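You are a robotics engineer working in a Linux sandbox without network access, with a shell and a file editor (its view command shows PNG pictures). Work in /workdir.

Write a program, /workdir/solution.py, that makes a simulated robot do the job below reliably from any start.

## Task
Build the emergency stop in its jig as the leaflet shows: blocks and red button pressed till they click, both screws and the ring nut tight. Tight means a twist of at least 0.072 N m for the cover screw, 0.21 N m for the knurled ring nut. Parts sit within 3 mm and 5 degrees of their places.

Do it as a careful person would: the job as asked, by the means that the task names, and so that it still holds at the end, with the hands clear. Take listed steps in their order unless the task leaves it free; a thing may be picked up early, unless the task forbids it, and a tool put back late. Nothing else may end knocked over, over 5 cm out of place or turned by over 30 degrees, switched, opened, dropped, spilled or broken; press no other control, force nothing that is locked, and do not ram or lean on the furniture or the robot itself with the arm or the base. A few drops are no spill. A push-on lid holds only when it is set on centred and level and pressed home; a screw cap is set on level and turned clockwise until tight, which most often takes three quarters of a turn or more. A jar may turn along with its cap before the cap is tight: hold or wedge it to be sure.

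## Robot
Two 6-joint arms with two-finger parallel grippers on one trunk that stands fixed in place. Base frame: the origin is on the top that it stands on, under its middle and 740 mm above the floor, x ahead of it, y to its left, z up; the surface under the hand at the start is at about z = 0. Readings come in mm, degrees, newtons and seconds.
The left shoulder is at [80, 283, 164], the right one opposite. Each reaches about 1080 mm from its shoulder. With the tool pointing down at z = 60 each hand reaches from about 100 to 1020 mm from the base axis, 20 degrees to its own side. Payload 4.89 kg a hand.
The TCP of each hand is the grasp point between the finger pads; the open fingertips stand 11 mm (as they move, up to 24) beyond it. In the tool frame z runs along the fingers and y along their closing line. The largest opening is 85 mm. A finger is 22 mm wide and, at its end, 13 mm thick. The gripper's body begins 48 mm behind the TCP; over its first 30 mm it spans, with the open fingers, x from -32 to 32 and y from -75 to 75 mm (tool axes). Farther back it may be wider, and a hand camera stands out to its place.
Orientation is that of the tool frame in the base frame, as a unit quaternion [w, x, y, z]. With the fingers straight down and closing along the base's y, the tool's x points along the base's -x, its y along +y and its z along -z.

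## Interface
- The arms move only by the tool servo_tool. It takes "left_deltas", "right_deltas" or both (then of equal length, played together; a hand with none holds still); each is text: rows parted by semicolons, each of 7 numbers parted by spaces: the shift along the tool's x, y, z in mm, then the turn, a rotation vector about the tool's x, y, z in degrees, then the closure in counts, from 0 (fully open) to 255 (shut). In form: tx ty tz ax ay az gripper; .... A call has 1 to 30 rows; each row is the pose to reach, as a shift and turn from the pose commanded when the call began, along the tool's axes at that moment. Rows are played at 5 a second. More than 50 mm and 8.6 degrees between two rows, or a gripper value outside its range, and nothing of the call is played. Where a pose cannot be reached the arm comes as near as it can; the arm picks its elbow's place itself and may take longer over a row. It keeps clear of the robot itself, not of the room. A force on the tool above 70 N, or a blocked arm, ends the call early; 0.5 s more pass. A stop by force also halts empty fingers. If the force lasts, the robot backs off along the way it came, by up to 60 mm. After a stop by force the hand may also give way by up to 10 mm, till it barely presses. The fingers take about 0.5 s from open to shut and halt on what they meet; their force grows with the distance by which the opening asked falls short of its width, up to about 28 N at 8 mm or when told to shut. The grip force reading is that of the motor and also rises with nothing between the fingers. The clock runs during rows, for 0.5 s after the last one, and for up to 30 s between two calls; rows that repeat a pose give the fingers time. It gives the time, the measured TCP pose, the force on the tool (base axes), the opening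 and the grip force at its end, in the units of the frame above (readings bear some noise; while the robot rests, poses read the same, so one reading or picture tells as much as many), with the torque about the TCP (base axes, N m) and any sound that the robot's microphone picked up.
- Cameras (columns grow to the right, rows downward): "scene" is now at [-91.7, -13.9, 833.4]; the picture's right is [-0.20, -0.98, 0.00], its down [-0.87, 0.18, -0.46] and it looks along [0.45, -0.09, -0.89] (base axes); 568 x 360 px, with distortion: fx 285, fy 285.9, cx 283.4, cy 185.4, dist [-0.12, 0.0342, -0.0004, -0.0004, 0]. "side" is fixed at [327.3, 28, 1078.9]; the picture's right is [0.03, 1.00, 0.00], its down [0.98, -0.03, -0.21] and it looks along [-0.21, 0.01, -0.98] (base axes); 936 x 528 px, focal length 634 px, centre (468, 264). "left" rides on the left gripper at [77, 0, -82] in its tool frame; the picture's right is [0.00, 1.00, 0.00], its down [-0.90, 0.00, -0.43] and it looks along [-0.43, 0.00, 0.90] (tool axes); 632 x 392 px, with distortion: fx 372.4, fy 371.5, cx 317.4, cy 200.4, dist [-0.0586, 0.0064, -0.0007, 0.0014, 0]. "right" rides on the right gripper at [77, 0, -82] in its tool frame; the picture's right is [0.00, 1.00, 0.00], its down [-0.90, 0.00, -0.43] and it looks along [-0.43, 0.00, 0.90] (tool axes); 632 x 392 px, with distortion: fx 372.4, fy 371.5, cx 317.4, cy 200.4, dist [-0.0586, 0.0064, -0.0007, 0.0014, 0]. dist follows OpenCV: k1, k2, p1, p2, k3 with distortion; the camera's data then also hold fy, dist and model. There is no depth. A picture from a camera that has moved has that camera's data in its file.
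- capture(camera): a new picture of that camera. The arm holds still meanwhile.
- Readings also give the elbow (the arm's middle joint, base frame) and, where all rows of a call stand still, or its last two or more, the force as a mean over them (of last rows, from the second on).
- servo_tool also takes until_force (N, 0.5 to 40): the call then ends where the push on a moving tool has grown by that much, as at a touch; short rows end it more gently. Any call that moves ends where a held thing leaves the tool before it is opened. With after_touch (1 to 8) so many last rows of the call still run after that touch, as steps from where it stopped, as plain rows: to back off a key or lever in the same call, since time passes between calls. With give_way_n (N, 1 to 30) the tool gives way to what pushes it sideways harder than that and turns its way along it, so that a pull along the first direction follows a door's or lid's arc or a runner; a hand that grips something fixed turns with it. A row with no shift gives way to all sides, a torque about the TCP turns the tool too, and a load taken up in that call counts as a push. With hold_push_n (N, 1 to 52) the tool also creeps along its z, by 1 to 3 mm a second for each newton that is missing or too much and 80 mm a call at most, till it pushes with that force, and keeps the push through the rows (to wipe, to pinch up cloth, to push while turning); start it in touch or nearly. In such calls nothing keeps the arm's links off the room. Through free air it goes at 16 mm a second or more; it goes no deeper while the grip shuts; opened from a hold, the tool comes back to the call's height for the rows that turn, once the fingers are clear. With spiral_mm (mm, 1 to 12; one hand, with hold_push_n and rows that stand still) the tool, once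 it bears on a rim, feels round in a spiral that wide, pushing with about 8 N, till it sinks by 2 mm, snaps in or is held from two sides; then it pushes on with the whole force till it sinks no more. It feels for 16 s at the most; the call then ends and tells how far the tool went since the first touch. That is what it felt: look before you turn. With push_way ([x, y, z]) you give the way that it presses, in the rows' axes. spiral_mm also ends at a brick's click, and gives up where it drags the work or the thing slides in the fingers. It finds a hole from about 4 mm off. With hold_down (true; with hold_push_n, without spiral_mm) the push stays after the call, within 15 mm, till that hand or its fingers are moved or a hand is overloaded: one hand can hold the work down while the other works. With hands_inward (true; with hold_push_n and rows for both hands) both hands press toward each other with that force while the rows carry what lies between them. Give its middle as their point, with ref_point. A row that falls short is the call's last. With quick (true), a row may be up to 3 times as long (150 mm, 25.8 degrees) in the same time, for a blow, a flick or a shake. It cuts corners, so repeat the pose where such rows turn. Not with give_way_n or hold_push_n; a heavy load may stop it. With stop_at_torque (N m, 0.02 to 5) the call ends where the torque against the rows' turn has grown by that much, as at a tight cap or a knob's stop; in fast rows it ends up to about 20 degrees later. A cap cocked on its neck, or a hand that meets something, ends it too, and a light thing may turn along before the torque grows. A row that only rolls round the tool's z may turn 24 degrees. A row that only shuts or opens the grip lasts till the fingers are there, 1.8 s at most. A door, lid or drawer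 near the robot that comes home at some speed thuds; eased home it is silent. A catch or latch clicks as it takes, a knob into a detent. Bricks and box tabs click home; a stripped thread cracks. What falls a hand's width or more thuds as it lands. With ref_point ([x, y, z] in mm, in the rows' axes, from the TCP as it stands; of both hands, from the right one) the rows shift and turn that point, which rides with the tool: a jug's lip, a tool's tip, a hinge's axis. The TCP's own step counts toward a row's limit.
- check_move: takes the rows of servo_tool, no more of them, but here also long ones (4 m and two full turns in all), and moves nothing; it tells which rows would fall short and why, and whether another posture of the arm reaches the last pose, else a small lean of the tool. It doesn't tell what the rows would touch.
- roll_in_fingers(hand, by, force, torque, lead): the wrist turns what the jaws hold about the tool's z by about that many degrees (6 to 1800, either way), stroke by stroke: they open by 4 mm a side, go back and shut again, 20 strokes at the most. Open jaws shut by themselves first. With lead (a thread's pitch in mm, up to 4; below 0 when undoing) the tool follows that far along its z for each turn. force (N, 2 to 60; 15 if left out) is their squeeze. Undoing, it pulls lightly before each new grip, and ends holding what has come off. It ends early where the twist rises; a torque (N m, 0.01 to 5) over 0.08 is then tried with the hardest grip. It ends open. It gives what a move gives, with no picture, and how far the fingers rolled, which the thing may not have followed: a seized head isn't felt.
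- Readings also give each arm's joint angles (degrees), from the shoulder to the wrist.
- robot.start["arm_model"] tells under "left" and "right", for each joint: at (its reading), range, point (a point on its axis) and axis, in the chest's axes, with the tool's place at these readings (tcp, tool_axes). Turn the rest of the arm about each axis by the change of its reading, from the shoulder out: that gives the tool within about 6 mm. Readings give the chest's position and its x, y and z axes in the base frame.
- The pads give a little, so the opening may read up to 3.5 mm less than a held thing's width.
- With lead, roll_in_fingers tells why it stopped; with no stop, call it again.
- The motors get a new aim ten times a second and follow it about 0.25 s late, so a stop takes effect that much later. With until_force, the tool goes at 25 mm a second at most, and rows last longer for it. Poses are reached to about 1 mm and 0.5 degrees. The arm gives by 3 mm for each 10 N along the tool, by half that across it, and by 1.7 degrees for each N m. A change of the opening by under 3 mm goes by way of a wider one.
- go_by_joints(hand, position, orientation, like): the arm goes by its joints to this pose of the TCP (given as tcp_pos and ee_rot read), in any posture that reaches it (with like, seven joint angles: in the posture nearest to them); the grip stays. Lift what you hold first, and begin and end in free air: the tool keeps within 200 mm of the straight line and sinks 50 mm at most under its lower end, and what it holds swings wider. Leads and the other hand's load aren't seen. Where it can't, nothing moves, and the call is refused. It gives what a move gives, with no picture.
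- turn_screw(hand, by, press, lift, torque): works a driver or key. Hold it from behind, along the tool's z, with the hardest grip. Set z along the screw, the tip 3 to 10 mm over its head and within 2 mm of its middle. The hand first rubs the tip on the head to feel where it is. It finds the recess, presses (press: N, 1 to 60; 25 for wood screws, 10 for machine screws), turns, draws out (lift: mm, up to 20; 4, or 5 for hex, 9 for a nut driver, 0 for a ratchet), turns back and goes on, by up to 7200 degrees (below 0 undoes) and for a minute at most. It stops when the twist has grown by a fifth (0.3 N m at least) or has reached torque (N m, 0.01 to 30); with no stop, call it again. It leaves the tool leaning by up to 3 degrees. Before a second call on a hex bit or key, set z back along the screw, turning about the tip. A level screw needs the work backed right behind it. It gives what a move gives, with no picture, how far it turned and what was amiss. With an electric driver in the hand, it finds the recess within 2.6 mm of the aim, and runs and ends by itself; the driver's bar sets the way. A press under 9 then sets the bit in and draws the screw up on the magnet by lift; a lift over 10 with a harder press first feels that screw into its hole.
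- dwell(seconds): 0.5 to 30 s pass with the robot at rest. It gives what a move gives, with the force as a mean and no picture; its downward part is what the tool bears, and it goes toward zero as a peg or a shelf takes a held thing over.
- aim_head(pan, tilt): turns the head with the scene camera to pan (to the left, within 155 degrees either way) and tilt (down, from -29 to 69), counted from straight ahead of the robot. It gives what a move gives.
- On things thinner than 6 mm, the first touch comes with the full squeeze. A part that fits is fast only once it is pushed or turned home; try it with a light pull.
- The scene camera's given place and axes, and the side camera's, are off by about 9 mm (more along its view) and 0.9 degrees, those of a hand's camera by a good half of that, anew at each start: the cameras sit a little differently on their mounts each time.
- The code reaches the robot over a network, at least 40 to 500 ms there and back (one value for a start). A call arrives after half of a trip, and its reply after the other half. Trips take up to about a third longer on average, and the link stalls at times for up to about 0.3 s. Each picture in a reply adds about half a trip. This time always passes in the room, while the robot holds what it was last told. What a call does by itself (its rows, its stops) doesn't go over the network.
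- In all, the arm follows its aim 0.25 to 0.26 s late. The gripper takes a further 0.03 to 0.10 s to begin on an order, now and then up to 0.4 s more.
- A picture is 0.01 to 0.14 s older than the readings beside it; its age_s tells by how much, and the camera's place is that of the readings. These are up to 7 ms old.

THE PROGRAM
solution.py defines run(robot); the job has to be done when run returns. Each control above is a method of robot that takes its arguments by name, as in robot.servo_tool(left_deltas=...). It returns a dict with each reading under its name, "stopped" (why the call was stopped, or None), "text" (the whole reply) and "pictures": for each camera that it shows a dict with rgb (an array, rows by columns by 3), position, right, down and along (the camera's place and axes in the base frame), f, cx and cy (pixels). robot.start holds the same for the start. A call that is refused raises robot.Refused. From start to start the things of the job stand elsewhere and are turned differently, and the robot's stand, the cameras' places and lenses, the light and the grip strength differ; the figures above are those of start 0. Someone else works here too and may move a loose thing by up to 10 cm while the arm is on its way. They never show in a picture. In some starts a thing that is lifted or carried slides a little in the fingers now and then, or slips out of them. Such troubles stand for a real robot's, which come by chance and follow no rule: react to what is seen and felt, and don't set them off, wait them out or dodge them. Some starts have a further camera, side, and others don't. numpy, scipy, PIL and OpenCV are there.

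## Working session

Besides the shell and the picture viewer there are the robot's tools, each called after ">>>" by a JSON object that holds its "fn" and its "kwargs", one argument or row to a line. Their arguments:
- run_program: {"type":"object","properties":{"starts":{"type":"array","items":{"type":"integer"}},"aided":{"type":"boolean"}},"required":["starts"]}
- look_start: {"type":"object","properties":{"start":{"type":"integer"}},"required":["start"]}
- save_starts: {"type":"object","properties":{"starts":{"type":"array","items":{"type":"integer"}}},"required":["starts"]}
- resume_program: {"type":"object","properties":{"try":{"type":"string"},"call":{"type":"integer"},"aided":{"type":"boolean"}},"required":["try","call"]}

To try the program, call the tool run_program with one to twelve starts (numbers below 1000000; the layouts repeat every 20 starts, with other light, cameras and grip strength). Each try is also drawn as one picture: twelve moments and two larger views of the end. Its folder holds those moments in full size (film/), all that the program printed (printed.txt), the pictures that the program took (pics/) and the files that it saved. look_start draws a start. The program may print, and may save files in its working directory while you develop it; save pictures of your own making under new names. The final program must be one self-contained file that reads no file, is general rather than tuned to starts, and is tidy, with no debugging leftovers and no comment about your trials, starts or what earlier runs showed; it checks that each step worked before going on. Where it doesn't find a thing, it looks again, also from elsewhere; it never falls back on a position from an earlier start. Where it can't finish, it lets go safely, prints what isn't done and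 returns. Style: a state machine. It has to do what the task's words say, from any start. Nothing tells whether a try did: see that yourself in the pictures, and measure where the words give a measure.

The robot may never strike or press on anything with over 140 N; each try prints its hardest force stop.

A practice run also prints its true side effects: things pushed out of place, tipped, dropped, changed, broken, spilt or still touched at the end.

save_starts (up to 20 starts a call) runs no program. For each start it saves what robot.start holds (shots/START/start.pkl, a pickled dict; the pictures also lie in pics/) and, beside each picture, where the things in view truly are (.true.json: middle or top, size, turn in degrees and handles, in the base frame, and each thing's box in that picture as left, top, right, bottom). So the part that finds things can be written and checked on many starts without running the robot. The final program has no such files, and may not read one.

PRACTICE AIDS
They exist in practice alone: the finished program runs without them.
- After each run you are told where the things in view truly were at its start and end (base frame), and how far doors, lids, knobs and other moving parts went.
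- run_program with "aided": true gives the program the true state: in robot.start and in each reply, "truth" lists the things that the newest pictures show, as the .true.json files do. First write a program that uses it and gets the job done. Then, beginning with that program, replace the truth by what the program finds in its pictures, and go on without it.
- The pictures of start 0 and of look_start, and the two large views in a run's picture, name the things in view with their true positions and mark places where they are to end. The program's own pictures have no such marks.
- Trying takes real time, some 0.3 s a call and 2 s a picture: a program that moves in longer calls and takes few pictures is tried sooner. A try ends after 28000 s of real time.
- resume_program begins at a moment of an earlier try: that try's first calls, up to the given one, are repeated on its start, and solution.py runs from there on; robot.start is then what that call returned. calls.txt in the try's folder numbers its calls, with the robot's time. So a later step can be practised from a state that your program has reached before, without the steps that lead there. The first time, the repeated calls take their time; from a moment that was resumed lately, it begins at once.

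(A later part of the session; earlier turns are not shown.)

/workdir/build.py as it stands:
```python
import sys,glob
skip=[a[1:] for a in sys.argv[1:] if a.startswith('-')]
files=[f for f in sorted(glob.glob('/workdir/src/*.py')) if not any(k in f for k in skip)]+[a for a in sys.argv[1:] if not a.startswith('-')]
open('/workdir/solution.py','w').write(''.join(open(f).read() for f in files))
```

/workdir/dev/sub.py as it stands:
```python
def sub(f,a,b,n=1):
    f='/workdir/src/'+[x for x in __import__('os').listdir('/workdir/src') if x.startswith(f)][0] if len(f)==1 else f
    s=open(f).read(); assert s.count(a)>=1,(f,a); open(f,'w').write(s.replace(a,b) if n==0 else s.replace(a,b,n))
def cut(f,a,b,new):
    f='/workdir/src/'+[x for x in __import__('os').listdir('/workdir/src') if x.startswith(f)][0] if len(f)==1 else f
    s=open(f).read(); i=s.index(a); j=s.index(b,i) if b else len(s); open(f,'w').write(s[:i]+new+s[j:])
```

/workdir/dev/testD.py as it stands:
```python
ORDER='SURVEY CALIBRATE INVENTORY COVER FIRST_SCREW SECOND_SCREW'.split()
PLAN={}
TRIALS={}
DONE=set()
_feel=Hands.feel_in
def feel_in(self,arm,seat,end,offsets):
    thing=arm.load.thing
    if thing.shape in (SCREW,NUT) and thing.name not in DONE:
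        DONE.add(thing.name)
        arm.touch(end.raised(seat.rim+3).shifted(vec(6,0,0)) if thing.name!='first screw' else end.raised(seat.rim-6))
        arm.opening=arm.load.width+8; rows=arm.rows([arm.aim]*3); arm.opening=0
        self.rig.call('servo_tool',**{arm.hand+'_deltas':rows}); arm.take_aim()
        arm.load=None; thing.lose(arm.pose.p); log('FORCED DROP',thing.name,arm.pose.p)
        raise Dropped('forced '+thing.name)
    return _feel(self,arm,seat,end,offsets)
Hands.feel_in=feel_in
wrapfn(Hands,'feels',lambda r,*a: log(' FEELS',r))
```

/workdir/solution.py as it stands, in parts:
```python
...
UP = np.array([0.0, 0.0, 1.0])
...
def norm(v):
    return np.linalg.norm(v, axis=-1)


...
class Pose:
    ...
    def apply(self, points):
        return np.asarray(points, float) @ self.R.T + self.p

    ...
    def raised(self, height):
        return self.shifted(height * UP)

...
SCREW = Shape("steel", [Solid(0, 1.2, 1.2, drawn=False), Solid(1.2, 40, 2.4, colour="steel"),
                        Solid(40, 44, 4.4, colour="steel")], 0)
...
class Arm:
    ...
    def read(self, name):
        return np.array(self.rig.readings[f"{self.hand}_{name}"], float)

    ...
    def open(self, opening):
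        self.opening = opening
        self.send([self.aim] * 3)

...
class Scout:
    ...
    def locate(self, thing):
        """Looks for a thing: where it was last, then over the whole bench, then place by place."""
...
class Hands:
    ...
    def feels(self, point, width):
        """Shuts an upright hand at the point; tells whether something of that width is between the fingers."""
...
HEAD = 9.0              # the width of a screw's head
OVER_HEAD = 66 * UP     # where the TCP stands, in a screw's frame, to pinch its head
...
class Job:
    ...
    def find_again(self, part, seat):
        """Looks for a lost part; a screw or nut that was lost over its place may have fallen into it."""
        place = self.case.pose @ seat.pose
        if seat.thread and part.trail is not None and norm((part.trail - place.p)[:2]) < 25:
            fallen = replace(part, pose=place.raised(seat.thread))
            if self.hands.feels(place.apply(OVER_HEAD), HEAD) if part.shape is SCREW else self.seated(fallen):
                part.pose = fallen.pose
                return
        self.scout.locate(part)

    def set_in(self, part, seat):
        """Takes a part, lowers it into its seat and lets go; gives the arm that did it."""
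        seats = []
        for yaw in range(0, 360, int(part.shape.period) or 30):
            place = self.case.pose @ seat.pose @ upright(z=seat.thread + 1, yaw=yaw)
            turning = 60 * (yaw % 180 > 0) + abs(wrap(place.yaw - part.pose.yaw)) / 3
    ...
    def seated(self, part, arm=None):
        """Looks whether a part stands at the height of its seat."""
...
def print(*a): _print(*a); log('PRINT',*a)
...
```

View /workdir/runs/050_start8/film.png

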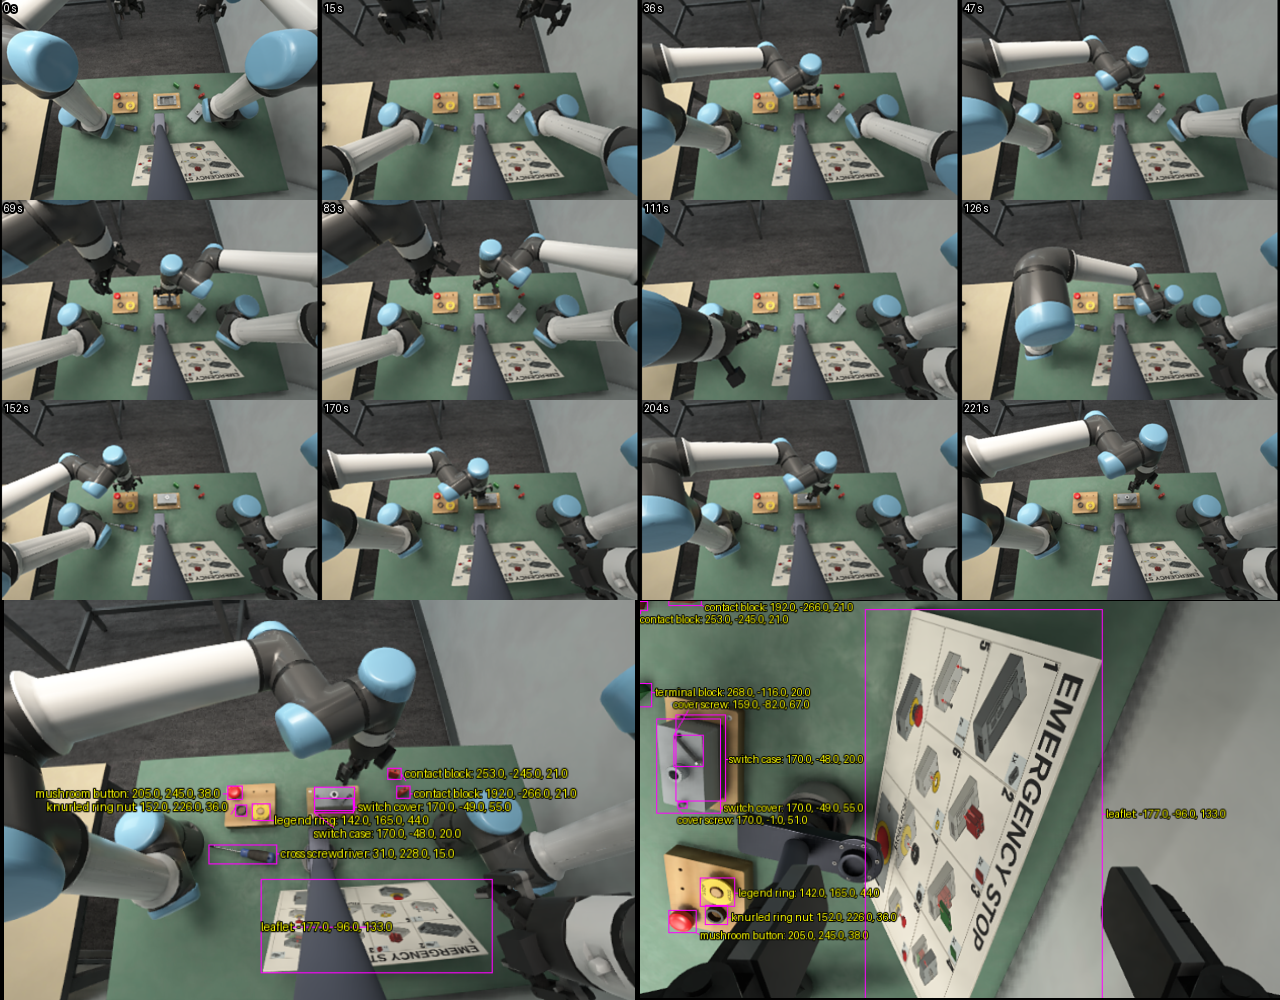

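```bash
cd /workdir; python3 - <<'E'
exec(open('/workdir/dev/sub.py').read())
sub('j','''        """Looks for a lost part; a screw or nut that was lost over its place may have fallen into it."""
        place = self.case.pose @ seat.pose
        if seat.thread and part.trail is not None and norm((part.trail - place.p)[:2]) < 25:
            fallen = replace(part, pose=place.raised(seat.thread))
            if self.hands.feels(place.apply(OVER_HEAD), HEAD) if part.shape is SCREW else self.seated(fallen):
                part.pose = fallen.pose
                return
        self.scout.locate(part)
''','''        """Looks for a lost part; a screw or nut that was lost over its place may have fallen into it."""
        place = self.case.pose @ seat.pose
        if not seat.thread or part.trail is None or norm((part.trail - place.p)[:2]) > 25:
            fallen_in = False
        elif part.shape is SCREW:       # a head that is felt higher up is that of a screw that stands on the cover
            point = place.apply(OVER_HEAD)
            fallen_in = not self.hands.feels(point + 30 * UP, HEAD) and self.hands.feels(point, HEAD)
        else:
            fallen_in = self.seated(replace(part, pose=place.raised(seat.thread)))
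        if fallen_in:
            part.pose = place.raised(seat.thread)
        else:
            self.scout.locate(part)
''')
E
python3 build.py dev/harness.py dev/droptest.py dev/testD.py; python3 -c "import ast;ast.parse(open('solution.py').read())"
```

```text
(no output)
```

>>> {"fn": "run_program", "kwargs": {
  "starts": [3,8,14,16],
  "aided": true
}}

```text
start 3: the program ran to its end; ended at 628 s after 267 calls; force stops 0; side effects: none; picture: runs/051_start3/film.png
truly, at the start (base frame, mm): switch cover middle [179.0, 265.0, 25.0], turned -65.0 degrees; legend ring middle [158.0, -165.0, 44.0], turned -90.0 degrees; contact block middle [16.0, 130.0, 21.0], turned -22.0 degrees; contact block middle [265.0, 68.0, 21.0], turned 130.0 degrees; terminal block middle [82.0, 302.0, 20.0], turned -158.0 degrees; knurled ring nut middle [161.0, -239.0, 36.0], turned 93.0 degrees; mushroom button middle [95.0, -245.0, 38.0], turned 90.0 degrees; leaflet middle [519.0, 36.0, 133.0], turned -95.0 degrees
truly, at the end (base frame, mm): switch cover middle [131.0, 51.0, 55.0], turned 90.0 degrees; legend ring middle [158.0, -165.0, 44.0], turned -90.0 degrees; contact block middle [16.0, 130.0, 21.0], turned -22.0 degrees; contact block middle [265.0, 68.0, 21.0], turned 130.0 degrees; terminal block middle [82.0, 302.0, 20.0], turned -158.0 degrees; cover screw middle [130.0, 1.0, 51.0], turned 121.0 degrees; cover screw middle [130.0, 99.0, 51.0], turned -175.0 degrees; knurled ring nut middle [161.0, -239.0, 36.0], turned 93.0 degrees; mushroom button middle [95.0, -245.0, 38.0], turned 90.0 degrees; switch case middle [130.0, 49.0, 20.0], turned -90.0 degrees; cross screwdriver middle [256.0, -220.0, 15.0], turned -103.0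 degrees; leaflet middle [519.0, 36.0, 133.0], turned -95.0 degrees
Trouble with FIRST_SCREW: forced first screw
Trouble with SECOND_SCREW: forced second screw
The emergency stop is built.

start 8: the program ran to its end; ended at 379 s after 163 calls; force stops 0; side effects: none; picture: runs/051_start8/film.png
truly, at the start (base frame, mm): switch cover middle [85.0, -219.0, 25.0], turned 134.0 degrees; legend ring middle [142.0, 165.0, 44.0], turned 90.0 degrees; contact block middle [192.0, -266.0, 21.0], turned -154.0 degrees; contact block middle [253.0, -245.0, 21.0], turned -23.0 degrees; terminal block middle [268.0, -116.0, 20.0], turned 136.0 degrees; knurled ring nut middle [152.0, 226.0, 36.0], turned -90.0 degrees; mushroom button middle [205.0, 245.0, 38.0], turned -90.0 degrees
truly, at the end (base frame, mm): switch cover middle [169.0, -50.0, 55.0], turned 90.0 degrees; legend ring middle [142.0, 165.0, 44.0], turned 90.0 degrees; contact block middle [192.0, -266.0, 21.0], turned -154.0 degrees; contact block middle [253.0, -245.0, 21.0], turned -23.0 degrees; terminal block middle [268.0, -116.0, 20.0], turned 136.0 degrees; cover screw middle [170.0, -1.0, 51.0], turned 121.0 degrees; cover screw middle [170.0, -99.0, 51.0], turned -76.0 degrees; knurled ring nut middle [152.0, 226.0, 36.0], turned -90.0 degrees; mushroom button middle [205.0, 245.0, 38.0], turned -90.0 degrees; switch case middle [170.0, -49.0, 20.0], turned 90.0 degrees; leaflet middle [-177.0, -96.0, 133.0], turned 90.0 degrees; cross screwdriver middle [31.0, 228.0, 15.0], turned 77.0 degrees
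Trouble with FIRST_SCREW: forced first screw
Trouble with SECOND_SCREW: forced second screw
The emergency stop is built.

start 14: the program ran to its end; ended at 330 s after 158 calls; force stops 0; side effects: none; picture: runs/051_start14/film.png
truly, at the start (base frame, mm): switch cover middle [271.0, 350.0, 25.0], turned -1.0 degrees; legend ring middle [158.0, -65.0, 44.0], turned -90.0 degrees; contact block middle [280.0, 128.0, 21.0], turned -174.0 degrees; contact block middle [-4.0, 159.0, 21.0], turned 168.0 degrees; terminal block middle [24.0, 259.0, 20.0], turned -56.0 degrees; knurled ring nut middle [161.0, -132.0, 36.0], turned 89.0 degrees; mushroom button middle [95.0, -145.0, 38.0], turned 90.0 degrees; leaflet middle [449.0, 42.0, 133.0], turned -82.0 degrees; cross screwdriver middle [246.0, -111.0, 15.0], turned -81.0 degrees; switch case middle [130.0, 149.0, 20.0], turned -90.0 degrees
truly, at the end (base frame, mm): switch cover middle [129.0, 150.0, 55.0], turned 90.0 degrees; legend ring middle [158.0, -65.0, 44.0], turned -90.0 degrees; contact block middle [280.0, 128.0, 21.0], turned -174.0 degrees; contact block middle [-4.0, 159.0, 21.0], turned 168.0 degrees; terminal block middle [24.0, 259.0, 20.0], turned -56.0 degrees; cover screw middle [130.0, 101.0, 51.0], turned -30.0 degrees; cover screw middle [130.0, 199.0, 51.0], turned -100.0 degrees; knurled ring nut middle [161.0, -132.0, 36.0], turned 89.0 degrees; mushroom button middle [95.0, -145.0, 38.0], turned 90.0 degrees; switch case middle [130.0, 148.0, 20.0], turned -90.0 degrees; leaflet middle [449.0, 42.0, 133.0], turned -82.0 degrees; cross screwdriver middle [246.0, -111.0, 15.0], turned -81.0 degrees
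Trouble with FIRST_SCREW: forced first screw
Trouble with SECOND_SCREW: forced second screw
The emergency stop is built.

start 16: the program ran to its end; ended at 353 s after 148 calls; force stops 0; side effects: none; picture: runs/051_start16/film.png
truly, at the start (base frame, mm): switch cover middle [90.0, -115.0, 25.0], turned 49.0 degrees; legend ring middle [192.0, 215.0, 44.0], turned 90.0 degrees; contact block middle [253.0, -402.0, 21.0], turned -58.0 degrees; contact block middle [317.0, -174.0, 21.0], turned 114.0 degrees; terminal block middle [218.0, 97.0, 20.0], turned 54.0 degrees; knurled ring nut middle [188.0, 280.0, 36.0], turned -126.0 degrees; mushroom button middle [255.0, 295.0, 38.0], turned -90.0 degrees
truly, at the end (base frame, mm): switch cover middle [220.0, -1.0, 55.0], turned 90.0 degrees; legend ring middle [192.0, 215.0, 44.0], turned 90.0 degrees; contact block middle [253.0, -402.0, 21.0], turned -58.0 degrees; contact block middle [317.0, -174.0, 21.0], turned 114.0 degrees; terminal block middle [218.0, 97.0, 20.0], turned 54.0 degrees; cover screw middle [220.0, 49.0, 51.0], turned -81.0 degrees; cover screw middle [220.0, -49.0, 51.0], turned -73.0 degrees; knurled ring nut middle [188.0, 280.0, 36.0], turned -126.0 degrees; mushroom button middle [255.0, 295.0, 38.0], turned -90.0 degrees; switch case middle [220.0, 1.0, 20.0], turned 90.0 degrees; cross screwdriver middle [81.0, 238.0, 15.0], turned 72.0 degrees; leaflet middle [-174.0, 49.0, 133.0], turned 86.0 degrees
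Trouble with FIRST_SCREW: forced first screw
Trouble with SECOND_SCREW: forced second screw
The emergency stop is built.
```

```bash
cd /workdir; python3 build.py; wc solution.py; python3 - <<'E'
import ast,re,builtins
s=open('solution.py').read(); t=ast.parse(s)
print('long',[i+1 for i,l in enumerate(s.split('\n')) if len(l)>120])
print('blank3',len(re.findall(r'\n\n\n\n',s)),'trailing',[i+1 for i,l in enumerate(s.split('\n')) if l!=l.rstrip()])
names=[n.name for n in ast.walk(t) if isinstance(n,(ast.FunctionDef,ast.ClassDef))]
for n in t.body:
    if isinstance(n,ast.Assign):
        names+=[x.id for tt in n.targets for x in ast.walk(tt) if isinstance(x,ast.Name)]
    if isinstance(n,(ast.Import,ast.ImportFrom)): names+=[a.asname or a.name for a in n.names]
print('unused',[n for n in set(names) if len(re.findall(r'\b'+re.escape(n)+r'\b',s))<2])
# undefined globals
defined=set(names)|set(dir(builtins))
for n in ast.walk(t):
    if isinstance(n,ast.Name) and isinstance(n.ctx,ast.Store): defined.add(n.id)
    if isinstance(n,ast.arg): defined.add(n.arg)
    if isinstance(n,ast.ExceptHandler) and n.name: defined.add(n.name)
print('undefined',{n.id for n in ast.walk(t) if isinstance(n,ast.Name) and n.id not in defined})
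attrs={n.attr for n in ast.walk(t) if isinstance(n,ast.Attribute) and isinstance(n.value,ast.Name) and n.value.id=='self'}
stored={n.attr for n in ast.walk(t) if isinstance(n,ast.Attribute) and isinstance(n.ctx,ast.Store)}|defined
print('self attrs unknown',attrs-stored)
E
grep -n -i -E "truth|pickle|[^._a-z]open\(|debug|trial|start [0-9]|todo|log\(" solution.py | head; grep -n "print(" solution.py; cp solution.py keep/solution_052.py; cp -r src keep/src_052
```

```text
  2544  15143 123264 solution.py
long []
blank3 0 trailing []
unused ['__matmul__']
undefined set()
self attrs unknown set()
528:        r, g, b = np.log(rgb / bench).transpose(2, 0, 1)
1281:    def open(self, opening):
2362:            print("The job takes too long.")
2367:            print("The emergency stop is built.")
2369:            print("Not done: " + ", ".join(step.value for step in STEPS[STEPS.index(self.step):-1]) + ".")
2377:                print(f"Trouble with {self.step.value}: {failure}")
2395:                print(f"Trouble with emptying the {arm.hand} hand: {failure}")
2408:                print(f"Trouble with withdrawing the {arm.hand} hand: {failure}")
```

>>> {"fn": "run_program", "kwargs": {
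  "starts": [236,237,238,239,240,241,242,243,244,245,246,247]
}}

```text
start 236: the program ran to its end; ended at 1189 s after 455 calls; force stops 0; side effects: none; picture: runs/052_start236/film.png
truly, at the start (base frame, mm): switch cover middle [90.0, -115.0, 25.0], turned 49.0 degrees; legend ring middle [192.0, 215.0, 44.0], turned 90.0 degrees; contact block middle [253.0, -402.0, 21.0], turned -58.0 degrees; contact block middle [317.0, -174.0, 21.0], turned 114.0 degrees; terminal block middle [218.0, 97.0, 20.0], turned 54.0 degrees; knurled ring nut middle [188.0, 280.0, 36.0], turned -126.0 degrees; mushroom button middle [255.0, 295.0, 38.0], turned -90.0 degrees; switch case middle [220.0, 1.0, 20.0], turned 90.0 degrees
truly, at the end (base frame, mm): switch cover middle [220.0, 0.0, 55.0], turned 91.0 degrees; legend ring middle [220.0, 0.0, 66.0], turned 91.0 degrees; contact block middle [220.0, 9.0, 31.0], turned 91.0 degrees; contact block middle [220.0, -9.0, 31.0], turned -89.0 degrees; terminal block middle [220.0, 31.0, 30.0], turned 90.0 degrees; cover screw middle [220.0, -49.0, 46.0], turned -100.0 degrees; cover screw middle [220.0, 49.0, 46.0], turned 105.0 degrees; knurled ring nut middle [220.0, 0.0, 73.0], turned 77.0 degrees; mushroom button middle [220.0, 0.0, 85.0], turned -87.0 degrees; switch case middle [220.0, 1.0, 20.0], turned 90.0 degrees; cross screwdriver middle [87.0, 239.0, 15.0], turned 71.0 degrees; leaflet middle [-174.0, 49.0, 133.0], turned 86.0 degrees
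Trouble with the first contact block: the first contact block has left the left hand
The emergency stop is built.

start 237: the program ran to its end; ended at 1280 s after 462 calls; force stops 0; side effects: none; picture: runs/052_start237/film.png
truly, at the start (base frame, mm): switch cover middle [267.0, -263.0, 25.0], turned -63.0 degrees; legend ring middle [142.0, 165.0, 44.0], turned 90.0 degrees; contact block middle [315.0, -386.0, 21.0], turned 92.0 degrees; terminal block middle [84.0, -178.0, 20.0], turned 117.0 degrees; knurled ring nut middle [146.0, 248.0, 36.0], turned 27.0 degrees; mushroom button middle [205.0, 245.0, 38.0], turned -90.0 degrees
truly, at the end (base frame, mm): switch cover middle [170.0, -50.0, 55.0], turned -90.0 degrees; legend ring middle [170.0, -50.0, 66.0], turned 90.0 degrees; contact block middle [170.0, -41.0, 31.0], turned 90.0 degrees; terminal block middle [170.0, -19.0, 30.0], turned -90.0 degrees; cover screw middle [170.0, -1.0, 46.0], turned 103.0 degrees; cover screw middle [170.0, -99.0, 46.0], turned 110.0 degrees; knurled ring nut middle [170.0, -50.0, 73.0], turned 13.0 degrees; mushroom button middle [170.0, -50.0, 85.0], turned -90.0 degrees; switch case middle [170.0, -48.0, 20.0], turned 90.0 degrees; cross screwdriver middle [21.0, 207.0, 15.0], turned 63.0 degrees; leaflet middle [-189.0, 82.0, 133.0], turned 94.0 degrees
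The emergency stop is built.

start 238: the program ran to its end; ended at 1383 s after 578 calls; force stops 0; side effects: none; picture: runs/052_start238/film.png
truly, at the start (base frame, mm): switch cover middle [263.0, 54.0, 25.0], turned 52.0 degrees; legend ring middle [158.0, -165.0, 44.0], turned -90.0 degrees; contact block middle [62.0, 242.0, 21.0], turned 28.0 degrees; contact block middle [218.0, 215.0, 21.0], turned -34.0 degrees; terminal block middle [31.0, 87.0, 20.0], turned 19.0 degrees; knurled ring nut middle [154.0, -241.0, 36.0], turned 73.0 degrees; mushroom button middle [95.0, -245.0, 38.0], turned 90.0 degrees; leaflet middle [517.0, 54.0, 133.0], turned -87.0 degrees; cross screwdriver middle [307.0, -180.0, 15.0], turned -55.0 degrees
truly, at the end (base frame, mm): switch cover middle [130.0, 49.0, 55.0], turned -90.0 degrees; legend ring middle [130.0, 49.0, 66.0], turned -91.0 degrees; contact block middle [130.0, 59.0, 31.0], turned -90.0 degrees; contact block middle [130.0, 41.0, 31.0], turned 90.0 degrees; terminal block middle [130.0, 19.0, 30.0], turned 90.0 degrees; cover screw middle [130.0, 1.0, 46.0], turned 98.0 degrees; cover screw middle [130.0, 99.0, 46.0], turned 54.0 degrees; knurled ring nut middle [130.0, 49.0, 73.0], turned -124.0 degrees; mushroom button middle [130.0, 49.0, 85.0], turned 91.0 degrees; switch case middle [130.0, 48.0, 20.0], turned -90.0 degrees; cross screwdriver middle [304.0, -183.0, 12.0], turned -59.0 degrees; leaflet middle [517.0, 54.0, 133.0], turned -87.0 degrees
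Trouble with running the second screw down: the second screw is not in its seat
The emergency stop is built.

start 239: the program ran to its end; ended at 1222 s after 463 calls; force stops 0; side effects: none; picture: runs/052_start239/film.png
truly, at the start (base frame, mm): switch cover middle [161.0, 244.0, 25.0], turned -97.0 degrees; legend ring middle [158.0, -165.0, 44.0], turned -90.0 degrees; contact block middle [334.0, 222.0, 21.0], turned 28.0 degrees; contact block middle [234.0, 153.0, 21.0], turned -123.0 degrees; terminal block middle [270.0, 2.0, 20.0], turned -40.0 degrees; knurled ring nut middle [155.0, -238.0, 36.0], turned 91.0 degrees; mushroom button middle [95.0, -245.0, 38.0], turned 90.0 degrees; leaflet middle [512.0, 101.0, 133.0], turned -82.0 degrees; cross screwdriver middle [237.0, -174.0, 15.0], turned -99.0 degrees
truly, at the end (base frame, mm): switch cover middle [130.0, 50.0, 55.0], turned 90.0 degrees; legend ring middle [131.0, 50.0, 66.0], turned -101.0 degrees; contact block middle [130.0, 59.0, 31.0], turned -90.0 degrees; contact block middle [130.0, 41.0, 31.0], turned 90.0 degrees; terminal block middle [130.0, 19.0, 30.0], turned -90.0 degrees; cover screw middle [130.0, 1.0, 46.0], turned -104.0 degrees; cover screw middle [130.0, 99.0, 46.0], turned -103.0 degrees; knurled ring nut middle [130.0, 50.0, 73.0], turned -102.0 degrees; mushroom button middle [130.0, 50.0, 85.0], turned 91.0 degrees; switch case middle [130.0, 48.0, 20.0], turned -90.0 degrees; cross screwdriver middle [236.0, -181.0, 13.0], turned -96.0 degrees; leaflet middle [512.0, 101.0, 133.0], turned -82.0 degrees
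Trouble with the second contact block: the second contact block has left the right hand
The emergency stop is built.

start 240: the program ran to its end; ended at 1534 s after 591 calls; force stops 0; side effects: none; picture: runs/052_start240/film.png
truly, at the start (base frame, mm): switch cover middle [317.0, 147.0, 25.0], turned 95.0 degrees; legend ring middle [158.0, -165.0, 44.0], turned -90.0 degrees; contact block middle [142.0, 218.0, 21.0], turned 6.0 degrees; contact block middle [210.0, -35.0, 21.0], turned 177.0 degrees; terminal block middle [121.0, 266.0, 20.0], turned 94.0 degrees; knurled ring nut middle [147.0, -228.0, 36.0], turned 93.0 degrees; mushroom button middle [95.0, -245.0, 38.0], turned 90.0 degrees; leaflet middle [506.0, 51.0, 133.0], turned -87.0 degrees; cross screwdriver middle [295.0, -153.0, 15.0], turned -75.0 degrees
truly, at the end (base frame, mm): switch cover middle [130.0, 50.0, 55.0], turned 90.0 degrees; legend ring middle [130.0, 50.0, 66.0], turned -89.0 degrees; contact block middle [130.0, 41.0, 31.0], turned -89.0 degrees; contact block middle [130.0, 59.0, 31.0], turned 91.0 degrees; terminal block middle [130.0, 19.0, 30.0], turned 91.0 degrees; cover screw middle [130.0, 1.0, 46.0], turned 115.0 degrees; cover screw middle [130.0, 99.0, 46.0], turned 108.0 degrees; knurled ring nut middle [130.0, 50.0, 73.0], turned 108.0 degrees; mushroom button middle [130.0, 50.0, 85.0], turned 91.0 degrees; switch case middle [130.0, 49.0, 20.0], turned -90.0 degrees; cross screwdriver middle [295.0, -154.0, 15.0], turned -75.0 degrees; leaflet middle [506.0, 51.0, 133.0], turned -87.0 degrees
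Trouble with the terminal block: the terminal block has left the right hand
Trouble with putting the screwdriver back: the screwdriver has left the left hand
The emergency stop is built.

start 241: the program ran to its end; ended at 1312 s after 545 calls; force stops 0; side effects: none; picture: runs/052_start241/film.png
truly, at the start (base frame, mm): switch cover middle [160.0, 231.0, 25.0], turned 14.0 degrees; legend ring middle [158.0, -165.0, 44.0], turned -90.0 degrees; contact block middle [273.0, 197.0, 21.0], turned -135.0 degrees; contact block middle [302.0, 373.0, 21.0], turned -1.0 degrees; terminal block middle [28.0, 253.0, 20.0], turned 35.0 degrees; cover screw middle [90.0, -150.0, 27.0], turned 90.0 degrees; cover screw middle [90.0, -190.0, 27.0], turned 90.0 degrees; knurled ring nut middle [158.0, -239.0, 36.0], turned 87.0 degrees; mushroom button middle [95.0, -245.0, 38.0], turned 90.0 degrees; leaflet middle [475.0, 84.0, 133.0], turned -72.0 degrees; cross screwdriver middle [265.0, -181.0, 15.0], turned -83.0 degrees; switch case middle [130.0, 49.0, 20.0], turned -90.0 degrees
truly, at the end (base frame, mm): switch cover middle [130.0, 50.0, 55.0], turned -90.0 degrees; legend ring middle [131.0, 50.0, 66.0], turned -90.0 degrees; contact block middle [130.0, 59.0, 31.0], turned 91.0 degrees; contact block middle [130.0, 41.0, 31.0], turned -90.0 degrees; terminal block middle [130.0, 19.0, 30.0], turned -90.0 degrees; cover screw middle [130.0, 1.0, 46.0], turned 105.0 degrees; cover screw middle [130.0, 99.0, 46.0], turned 103.0 degrees; knurled ring nut middle [130.0, 50.0, 73.0], turned 107.0 degrees; mushroom button middle [130.0, 50.0, 85.0], turned 90.0 degrees; switch case middle [130.0, 49.0, 20.0], turned -90.0 degrees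; cross screwdriver middle [267.0, -187.0, 13.0], turned -83.0 degrees; leaflet middle [475.0, 84.0, 133.0], turned -72.0 degrees
The emergency stop is built.

start 242: the program ran to its end; ended at 1161 s after 394 calls; force stops 0; side effects: none; picture: runs/052_start242/film.png
truly, at the start (base frame, mm): switch cover middle [32.0, -181.0, 25.0], turned 91.0 degrees; legend ring middle [142.0, 165.0, 44.0], turned 90.0 degrees; contact block middle [287.0, -156.0, 21.0], turned 77.0 degrees; contact block middle [-49.0, -133.0, 21.0], turned 75.0 degrees; terminal block middle [265.0, -93.0, 20.0], turned -158.0 degrees; knurled ring nut middle [141.0, 256.0, 36.0], turned -96.0 degrees; mushroom button middle [205.0, 245.0, 38.0], turned -90.0 degrees
truly, at the end (base frame, mm): switch cover middle [170.0, -50.0, 55.0], turned 91.0 degrees; legend ring middle [170.0, -50.0, 66.0], turned 89.0 degrees; contact block middle [170.0, -41.0, 31.0], turned -90.0 degrees; contact block middle [170.0, -59.0, 31.0], turned -90.0 degrees; terminal block middle [170.0, -19.0, 30.0], turned -90.0 degrees; cover screw middle [170.0, -1.0, 46.0], turned 109.0 degrees; cover screw middle [170.0, -99.0, 46.0], turned 109.0 degrees; knurled ring nut middle [170.0, -50.0, 73.0], turned 105.0 degrees; mushroom button middle [170.0, -50.0, 85.0], turned -89.0 degrees; switch case middle [170.0, -49.0, 20.0], turned 90.0 degrees; cross screwdriver middle [64.0, 200.0, 12.0], turned 75.0 degrees; leaflet middle [-196.0, -12.0, 133.0], turned 90.0 degrees
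The emergency stop is built.

start 243: the program ran to its end; ended at 1309 s after 520 calls; force stops 0; side effects: none; picture: runs/052_start243/film.png
truly, at the start (base frame, mm): switch cover middle [179.0, 265.0, 25.0], turned -65.0 degrees; legend ring middle [158.0, -165.0, 44.0], turned -90.0 degrees; contact block middle [16.0, 130.0, 21.0], turned -22.0 degrees; contact block middle [265.0, 68.0, 21.0], turned 130.0 degrees; terminal block middle [82.0, 302.0, 20.0], turned -158.0 degrees; knurled ring nut middle [161.0, -239.0, 36.0], turned 93.0 degrees; mushroom button middle [95.0, -245.0, 38.0], turned 90.0 degrees; leaflet middle [519.0, 36.0, 133.0], turned -95.0 degrees; cross screwdriver middle [256.0, -220.0, 15.0], turned -103.0 degrees; switch case middle [130.0, 49.0, 20.0], turned -90.0 degrees
truly, at the end (base frame, mm): switch cover middle [130.0, 50.0, 55.0], turned 90.0 degrees; legend ring middle [131.0, 50.0, 66.0], turned -89.0 degrees; contact block middle [130.0, 59.0, 31.0], turned -90.0 degrees; contact block middle [130.0, 41.0, 31.0], turned -90.0 degrees; terminal block middle [130.0, 19.0, 30.0], turned 90.0 degrees; cover screw middle [130.0, 1.0, 46.0], turned 111.0 degrees; cover screw middle [130.0, 99.0, 46.0], turned 114.0 degrees; knurled ring nut middle [130.0, 50.0, 73.0], turned -100.0 degrees; mushroom button middle [130.0, 50.0, 85.0], turned 94.0 degrees; switch case middle [130.0, 48.0, 20.0], turned -90.0 degrees; cross screwdriver middle [260.0, -217.0, 13.0], turned -99.0 degrees; leaflet middle [519.0, 36.0, 133.0], turned -95.0 degrees
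Trouble with the cover: the cover has left the right hand
Trouble with the cover: the cover has left the right hand
Trouble with putting the screwdriver back: the screwdriver has left the left hand
The emergency stop is built.

start 244: the program ran to its end; ended at 1273 s after 535 calls; force stops 0; side effects: none; picture: runs/052_start244/film.png
truly, at the start (base frame, mm): switch cover middle [269.0, 18.0, 25.0], turned 21.0 degrees; legend ring middle [158.0, -165.0, 44.0], turned -90.0 degrees; contact block middle [64.0, 176.0, 21.0], turned -165.0 degrees; contact block middle [306.0, 101.0, 21.0], turned 50.0 degrees; terminal block middle [316.0, 196.0, 20.0], turned 166.0 degrees; knurled ring nut middle [158.0, -245.0, 36.0], turned 90.0 degrees; mushroom button middle [95.0, -245.0, 38.0], turned 90.0 degrees; leaflet middle [507.0, 145.0, 133.0], turned -100.0 degrees; cross screwdriver middle [290.0, -151.0, 15.0], turned -95.0 degrees
truly, at the end (base frame, mm): switch cover middle [130.0, 50.0, 55.0], turned 90.0 degrees; legend ring middle [130.0, 49.0, 66.0], turned -91.0 degrees; contact block middle [130.0, 59.0, 31.0], turned -90.0 degrees; contact block middle [130.0, 41.0, 31.0], turned -90.0 degrees; terminal block middle [130.0, 19.0, 30.0], turned 90.0 degrees; cover screw middle [130.0, 1.0, 46.0], turned 108.0 degrees; cover screw middle [130.0, 99.0, 46.0], turned 103.0 degrees; knurled ring nut middle [130.0, 50.0, 73.0], turned -104.0 degrees; mushroom button middle [130.0, 50.0, 85.0], turned 91.0 degrees; switch case middle [130.0, 48.0, 20.0], turned -90.0 degrees; cross screwdriver middle [293.0, -154.0, 13.0], turned -93.0 degrees; leaflet middle [507.0, 145.0, 133.0], turned -100.0 degrees
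Trouble with the cover: the cover has left the right hand
The emergency stop is built.

start 245: the program ran to its end; ended at 1134 s after 440 calls; force stops 0; side effects: none; picture: runs/052_start245/film.png
truly, at the start (base frame, mm): switch cover middle [262.0, -1.0, 25.0], turned -163.0 degrees; legend ring middle [158.0, -165.0, 44.0], turned -90.0 degrees; contact block middle [211.0, 183.0, 21.0], turned 140.0 degrees; contact block middle [237.0, 118.0, 21.0], turned -125.0 degrees; terminal block middle [136.0, 287.0, 20.0], turned 73.0 degrees; cover screw middle [90.0, -150.0, 27.0], turned 90.0 degrees; cover screw middle [90.0, -190.0, 27.0], turned 90.0 degrees; knurled ring nut middle [161.0, -240.0, 36.0], turned 100.0 degrees; mushroom button middle [95.0, -245.0, 38.0], turned 90.0 degrees; cross screwdriver middle [365.0, -138.0, 15.0], turned -85.0 degrees; leaflet middle [509.0, 141.0, 133.0], turned -88.0 degrees
truly, at the end (base frame, mm): switch cover middle [130.0, 50.0, 55.0], turned -90.0 degrees; legend ring middle [131.0, 51.0, 66.0], turned -91.0 degrees; contact block middle [130.0, 59.0, 31.0], turned -89.0 degrees; contact block middle [130.0, 41.0, 31.0], turned 91.0 degrees; terminal block middle [130.0, 19.0, 30.0], turned -90.0 degrees; cover screw middle [130.0, 1.0, 46.0], turned 91.0 degrees; cover screw middle [130.0, 99.0, 46.0], turned 106.0 degrees; knurled ring nut middle [130.0, 50.0, 73.0], turned -94.0 degrees; mushroom button middle [130.0, 50.0, 85.0], turned 90.0 degrees; switch case middle [130.0, 48.0, 20.0], turned -90.0 degrees; cross screwdriver middle [367.0, -138.0, 13.0], turned -82.0 degrees; leaflet middle [509.0, 141.0, 133.0], turned -88.0 degrees
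The emergency stop is built.

start 246: the program ran to its end; ended at 1187 s after 500 calls; force stops 0; side effects: none; picture: runs/052_start246/film.png
truly, at the start (base frame, mm): switch cover middle [268.0, 245.0, 25.0], turned 172.0 degrees; legend ring middle [158.0, -165.0, 44.0], turned -90.0 degrees; contact block middle [226.0, 78.0, 21.0], turned -53.0 degrees; contact block middle [278.0, 158.0, 21.0], turned 64.0 degrees; terminal block middle [302.0, -1.0, 20.0], turned -77.0 degrees; knurled ring nut middle [157.0, -239.0, 36.0], turned 103.0 degrees; mushroom button middle [95.0, -245.0, 38.0], turned 90.0 degrees; leaflet middle [514.0, 146.0, 133.0], turned -77.0 degrees
truly, at the end (base frame, mm): switch cover middle [130.0, 50.0, 55.0], turned 90.0 degrees; legend ring middle [131.0, 50.0, 66.0], turned -79.0 degrees; contact block middle [130.0, 59.0, 31.0], turned -90.0 degrees; contact block middle [130.0, 41.0, 31.0], turned -90.0 degrees; terminal block middle [130.0, 19.0, 30.0], turned -90.0 degrees; cover screw middle [130.0, 99.0, 46.0], turned 105.0 degrees; cover screw middle [130.0, 1.0, 46.0], turned 103.0 degrees; knurled ring nut middle [130.0, 50.0, 73.0], turned 5.0 degrees; mushroom button middle [130.0, 50.0, 85.0], turned 90.0 degrees; switch case middle [130.0, 49.0, 20.0], turned -90.0 degrees; cross screwdriver middle [255.0, -227.0, 13.0], turned -108.0 degrees; leaflet middle [514.0, 146.0, 133.0], turned -77.0 degrees
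Trouble with the cover: the cover has left the right hand
The emergency stop is built.

start 247: the program ran to its end; ended at 1409 s after 548 calls; force stops 0; side effects: none; picture: runs/052_start247/film.png
truly, at the start (base frame, mm): switch cover middle [234.0, 230.0, 25.0], turned -103.0 degrees; legend ring middle [158.0, -165.0, 44.0], turned -90.0 degrees; contact block middle [39.0, 174.0, 21.0], turned 145.0 degrees; contact block middle [69.0, 263.0, 21.0], turned -167.0 degrees; terminal block middle [13.0, 284.0, 20.0], turned -68.0 degrees; knurled ring nut middle [159.0, -248.0, 36.0], turned 101.0 degrees; mushroom button middle [95.0, -245.0, 38.0], turned 90.0 degrees; leaflet middle [457.0, -54.0, 133.0], turned -83.0 degrees; cross screwdriver middle [274.0, -215.0, 15.0], turned -76.0 degrees; switch case middle [130.0, 49.0, 20.0], turned -90.0 degrees
truly, at the end (base frame, mm): switch cover middle [130.0, 50.0, 55.0], turned 91.0 degrees; legend ring middle [130.0, 50.0, 66.0], turned -90.0 degrees; contact block middle [130.0, 41.0, 31.0], turned 90.0 degrees; contact block middle [130.0, 59.0, 31.0], turned 90.0 degrees; terminal block middle [130.0, 19.0, 30.0], turned 91.0 degrees; cover screw middle [130.0, 1.0, 46.0], turned 97.0 degrees; cover screw middle [130.0, 99.0, 46.0], turned 111.0 degrees; knurled ring nut middle [130.0, 50.0, 73.0], turned 94.0 degrees; mushroom button middle [130.0, 50.0, 85.0], turned 90.0 degrees; switch case middle [130.0, 49.0, 20.0], turned -90.0 degrees; leaflet middle [457.0, -54.0, 133.0], turned -83.0 degrees; cross screwdriver middle [276.0, -216.0, 13.0], turned -73.0 degrees
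The emergency stop is built.
```

```bash
cd /workdir; ls runs/052_start238 runs/052_start238/pics | head -20; head -5 runs/052_start238/calls.txt | cut -c1-400; grep -n -E "roll_in" runs/052_start238/calls.txt | cut -c1-330
```

```text
runs/052_start238:
calls.txt
film
film.png
pics
printed.txt
solution.py

runs/052_start238/pics:
000_left.json
000_left.png
000_right.json
000_right.png
000_scene.json
000_scene.png
000_side.json
000_side.png
006_left.json
006_left.png
010_right.json
1 1.4 s servo_tool
2 2.9 s servo_tool
3 7.9 s servo_tool
4 9.3 s servo_tool
5 9.5 s capture
151:151 320.6 s roll_in_fingers
155:155 346.0 s roll_in_fingers
160:160 372.8 s roll_in_fingers
170:170 403.8 s roll_in_fingers
174:174 429.8 s roll_in_fingers
179:179 455.7 s roll_in_fingers
202:202 508.2 s roll_in_fingers
204:204 512.1 s roll_in_fingers
262:262 657.2 s roll_in_fingers
266:266 688.0 s roll_in_fingers
272:272 719.6 s roll_in_fingers
275:275 748.1 s roll_in_fingers
278:278 777.4 s roll_in_fingers
281:281 797.4 s roll_in_fingers
538:538 1246.8 s roll_in_fingers
541:541 1276.8 s roll_in_fingers
546:546 1308.2 s roll_in_fingers
551:551 1324.1 s roll_in_fingers
554:554 1338.5 s roll_in_fingers
```

View /workdir/runs/052_start238/film.png

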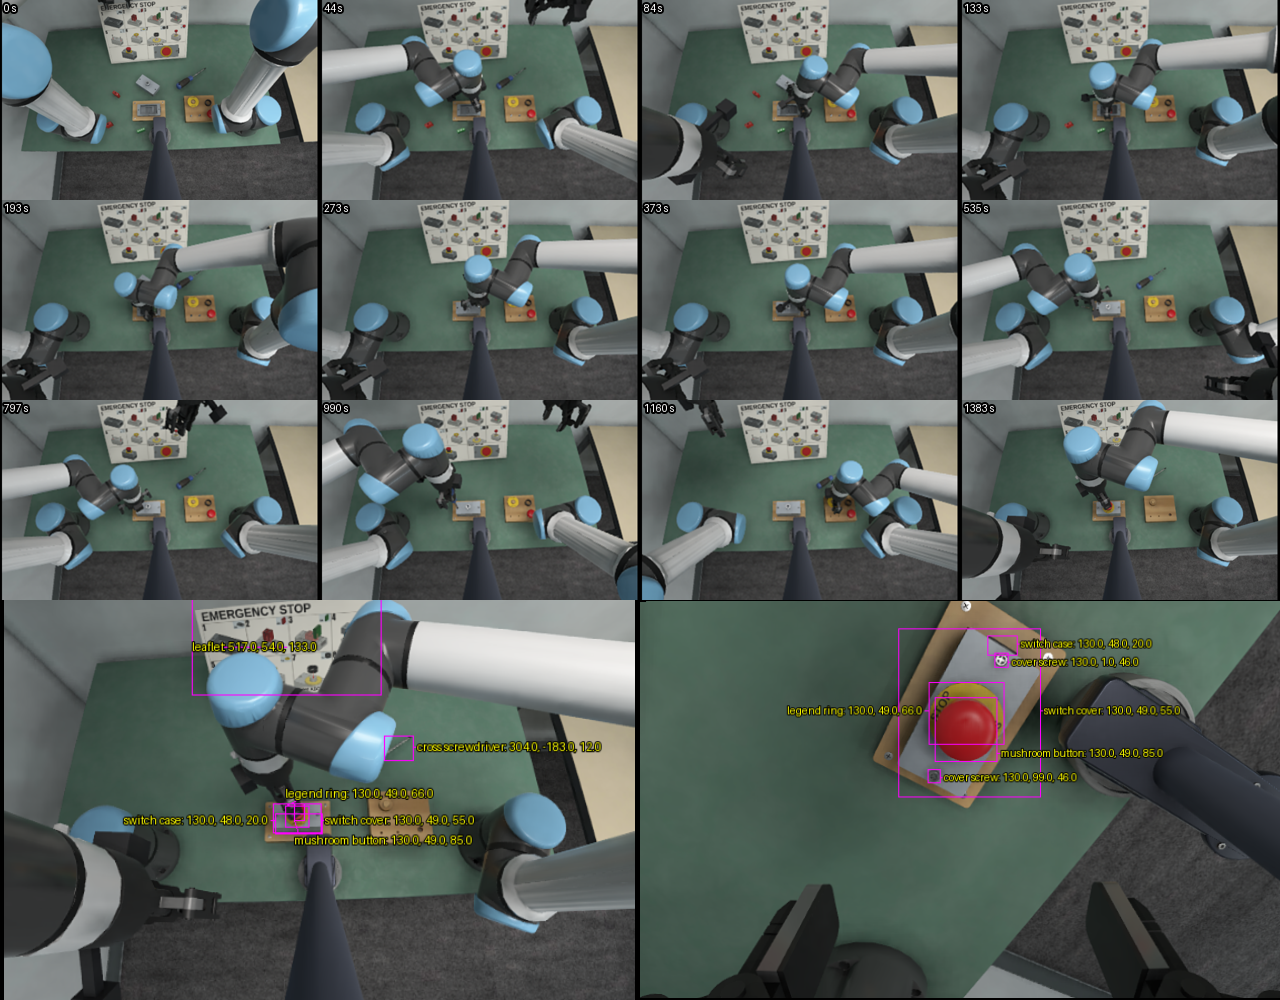

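```bash
cd /workdir; sed -n 180,262p runs/052_start238/calls.txt | tr '\n' ';' | sed 's/servo_tool/s/g; s/ s / /g'; echo; ls runs/052_start238/pics | grep png | tr '\n' ' '; echo; cat mont.py; for s in 243 244 246; do echo == $s; grep -E "capture|dwell" runs/052_start$s/calls.txt | awk '$1>40 && $1<230' | tr '\n' ';' | sed 's/capture/c/g; s/ s / /g'; echo; done
```

```text
180 457.1 s;181 460.2 s;182 466.1 s;183 471.8 s;184 472.0 capture;185 476.9 s;186 477.8 s;187 479.2 s;188 480.9 s;189 485.9 s;190 487.8 s;191 488.0 capture;192 488.9 s;193 490.2 s;194 491.0 s;195 496.4 s;196 497.9 s;197 498.9 s;198 501.4 s;199 504.3 s;200 505.2 s;201 506.0 s;202 508.2 roll_in_fingers;203 509.6 s;204 512.1 roll_in_fingers;205 513.5 s;206 514.8 s;207 516.2 s;208 519.1 s;209 520.0 s;210 520.8 s;211 521.7 s;212 523.1 s;213 524.6 s;214 525.9 s;215 527.4 s;216 530.2 s;217 531.1 s;218 532.5 s;219 534.0 s;220 535.3 s;221 537.7 s;222 537.8 capture;223 539.8 s;224 539.9 capture;225 544.8 s;226 548.6 s;227 548.8 capture;228 554.0 s;229 555.4 s;230 555.5 capture;231 562.3 s;232 567.2 s;233 572.1 s;234 572.2 capture;235 576.9 s;236 577.7 s;237 578.6 s;238 580.2 s;239 582.0 s;240 588.7 s;241 588.8 capture;242 595.2 s;243 600.1 s;244 601.6 s;245 603.0 s;246 604.5 s;247 605.7 s;248 608.5 s;249 612.3 s;250 612.5 capture;251 613.4 s;252 614.7 s;253 615.6 s;254 621.1 s;255 622.6 s;256 623.6 s;257 625.1 s;258 628.0 s;259 628.9 s;260 629.7 s;261 630.6 s;262 657.2 roll_in_fingers;
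000_left.png 000_right.png 000_scene.png 000_side.png 006_left.png 010_right.png 014_left.png 018_right.png 021_left.png 023_left.png 027_left.png 030_left.png 032_left.png 037_right.png 039_right.png 042_right.png 046_right.png 049_right.png 052_right.png 056_right.png 064_right.png 072_right.png 076_right.png 082_right.png 091_right.png 093_right.png 101_right.png 110_right.png 135_right.png 143_right.png 151_right.png 155_right.png 162_right.png 221_left.png 229_left.png 262_left.png 264_left.png 267_left.png 270_left.png 275_right.png 282_right.png 292_left.png 331_right.png 341_right.png 359_left.png 414_left.png 449_left.png 480_left.png 536_left.png 547_right.png 552_right.png 554_right.png 562_right.png 564_right.png 571_right.png 574_left.png 581_left.png 614_left.png 620_left.png 627_left.png 630_right.png 632_right.png 
import sys,pickle,cv2,numpy as np
def load(f):
    if f.endswith('.pkl'):
        o=pickle.load(open(f,'rb')); p=o['picture'] if 'picture' in o else list(o['pictures'].values())[0]; return p['rgb'][:,:,::-1].copy()
    return cv2.imread(f)
a=sys.argv[1:]; cols=int(a[0]); sc=float(a[1]); flip=a[2]=='f'; ims=[]
for f in a[3:]:
    crop=None
    if ':' in f: f,c=f.split(':'); crop=list(map(int,c.split(',')))
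    im=load(f)
    if crop: im=im[crop[1]:crop[3],crop[0]:crop[2]]
    if flip: im=im[::-1,::-1]
    im=cv2.resize(im,None,fx=sc,fy=sc,interpolation=cv2.INTER_CUBIC if sc>1 else cv2.INTER_AREA)
    cv2.putText(im,f[-26:-4],(4,14),0,0.45,(0,255,255),1)
    ims.append(im)
h=max(i.shape[0] for i in ims); w=max(i.shape[1] for i in ims)
ims=[cv2.copyMakeBorder(i,0,h-i.shape[0],0,w-i.shape[1],0) for i in ims]
while len(ims)%cols: ims.append(ims[0]*0)
cv2.imwrite('/workdir/v/a.png',np.vstack([np.hstack(ims[i:i+cols]) for i in range(0,len(ims),cols)]))
== 243
42 105.1 c;50 122.3 c;57 132.2 c;60 138.5 c;67 152.4 c;74 162.1 c;77 169.9 c;79 174.7 c;81 178.8 c;83 184.8 c;93 202.1 c;99 211.7 c;101 215.4 c;104 221.9 c;107 231.6 c;112 241.9 c;122 255.1 c;139 284.6 c;145 296.0 dwell;147 297.6 c;149 299.6 c;151 303.3 c;154 310.6 c;156 318.2 c;160 328.5 dwell;162 330.3 c;164 332.3 c;166 336.0 c;169 342.5 c;172 353.7 c;177 366.3 c;184 375.8 c;186 382.0 c;191 392.5 c;
== 244
42 100.3 c;47 113.5 c;54 122.8 c;57 132.3 c;64 149.7 c;71 159.2 c;73 163.6 c;80 177.1 c;87 186.7 c;106 218.5 c;110 228.7 dwell;112 230.3 c;114 232.2 c;117 240.7 c;120 247.0 c;122 253.5 c;128 271.1 c;135 280.1 c;138 289.0 c;144 299.9 c;189 487.7 c;194 499.3 c;
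== 246
41 98.7 c;43 104.6 c;50 120.0 c;63 136.5 c;66 144.3 c;75 157.9 c;82 167.3 c;85 174.6 c;92 186.2 c;102 199.4 c;120 225.5 c;127 238.8 dwell;129 240.3 c;131 242.4 c;133 246.0 c;136 252.3 c;139 262.9 c;145 274.7 c;152 283.5 c;156 299.7 c;163 312.0 c;194 505.1 c;200 517.2 c;
```

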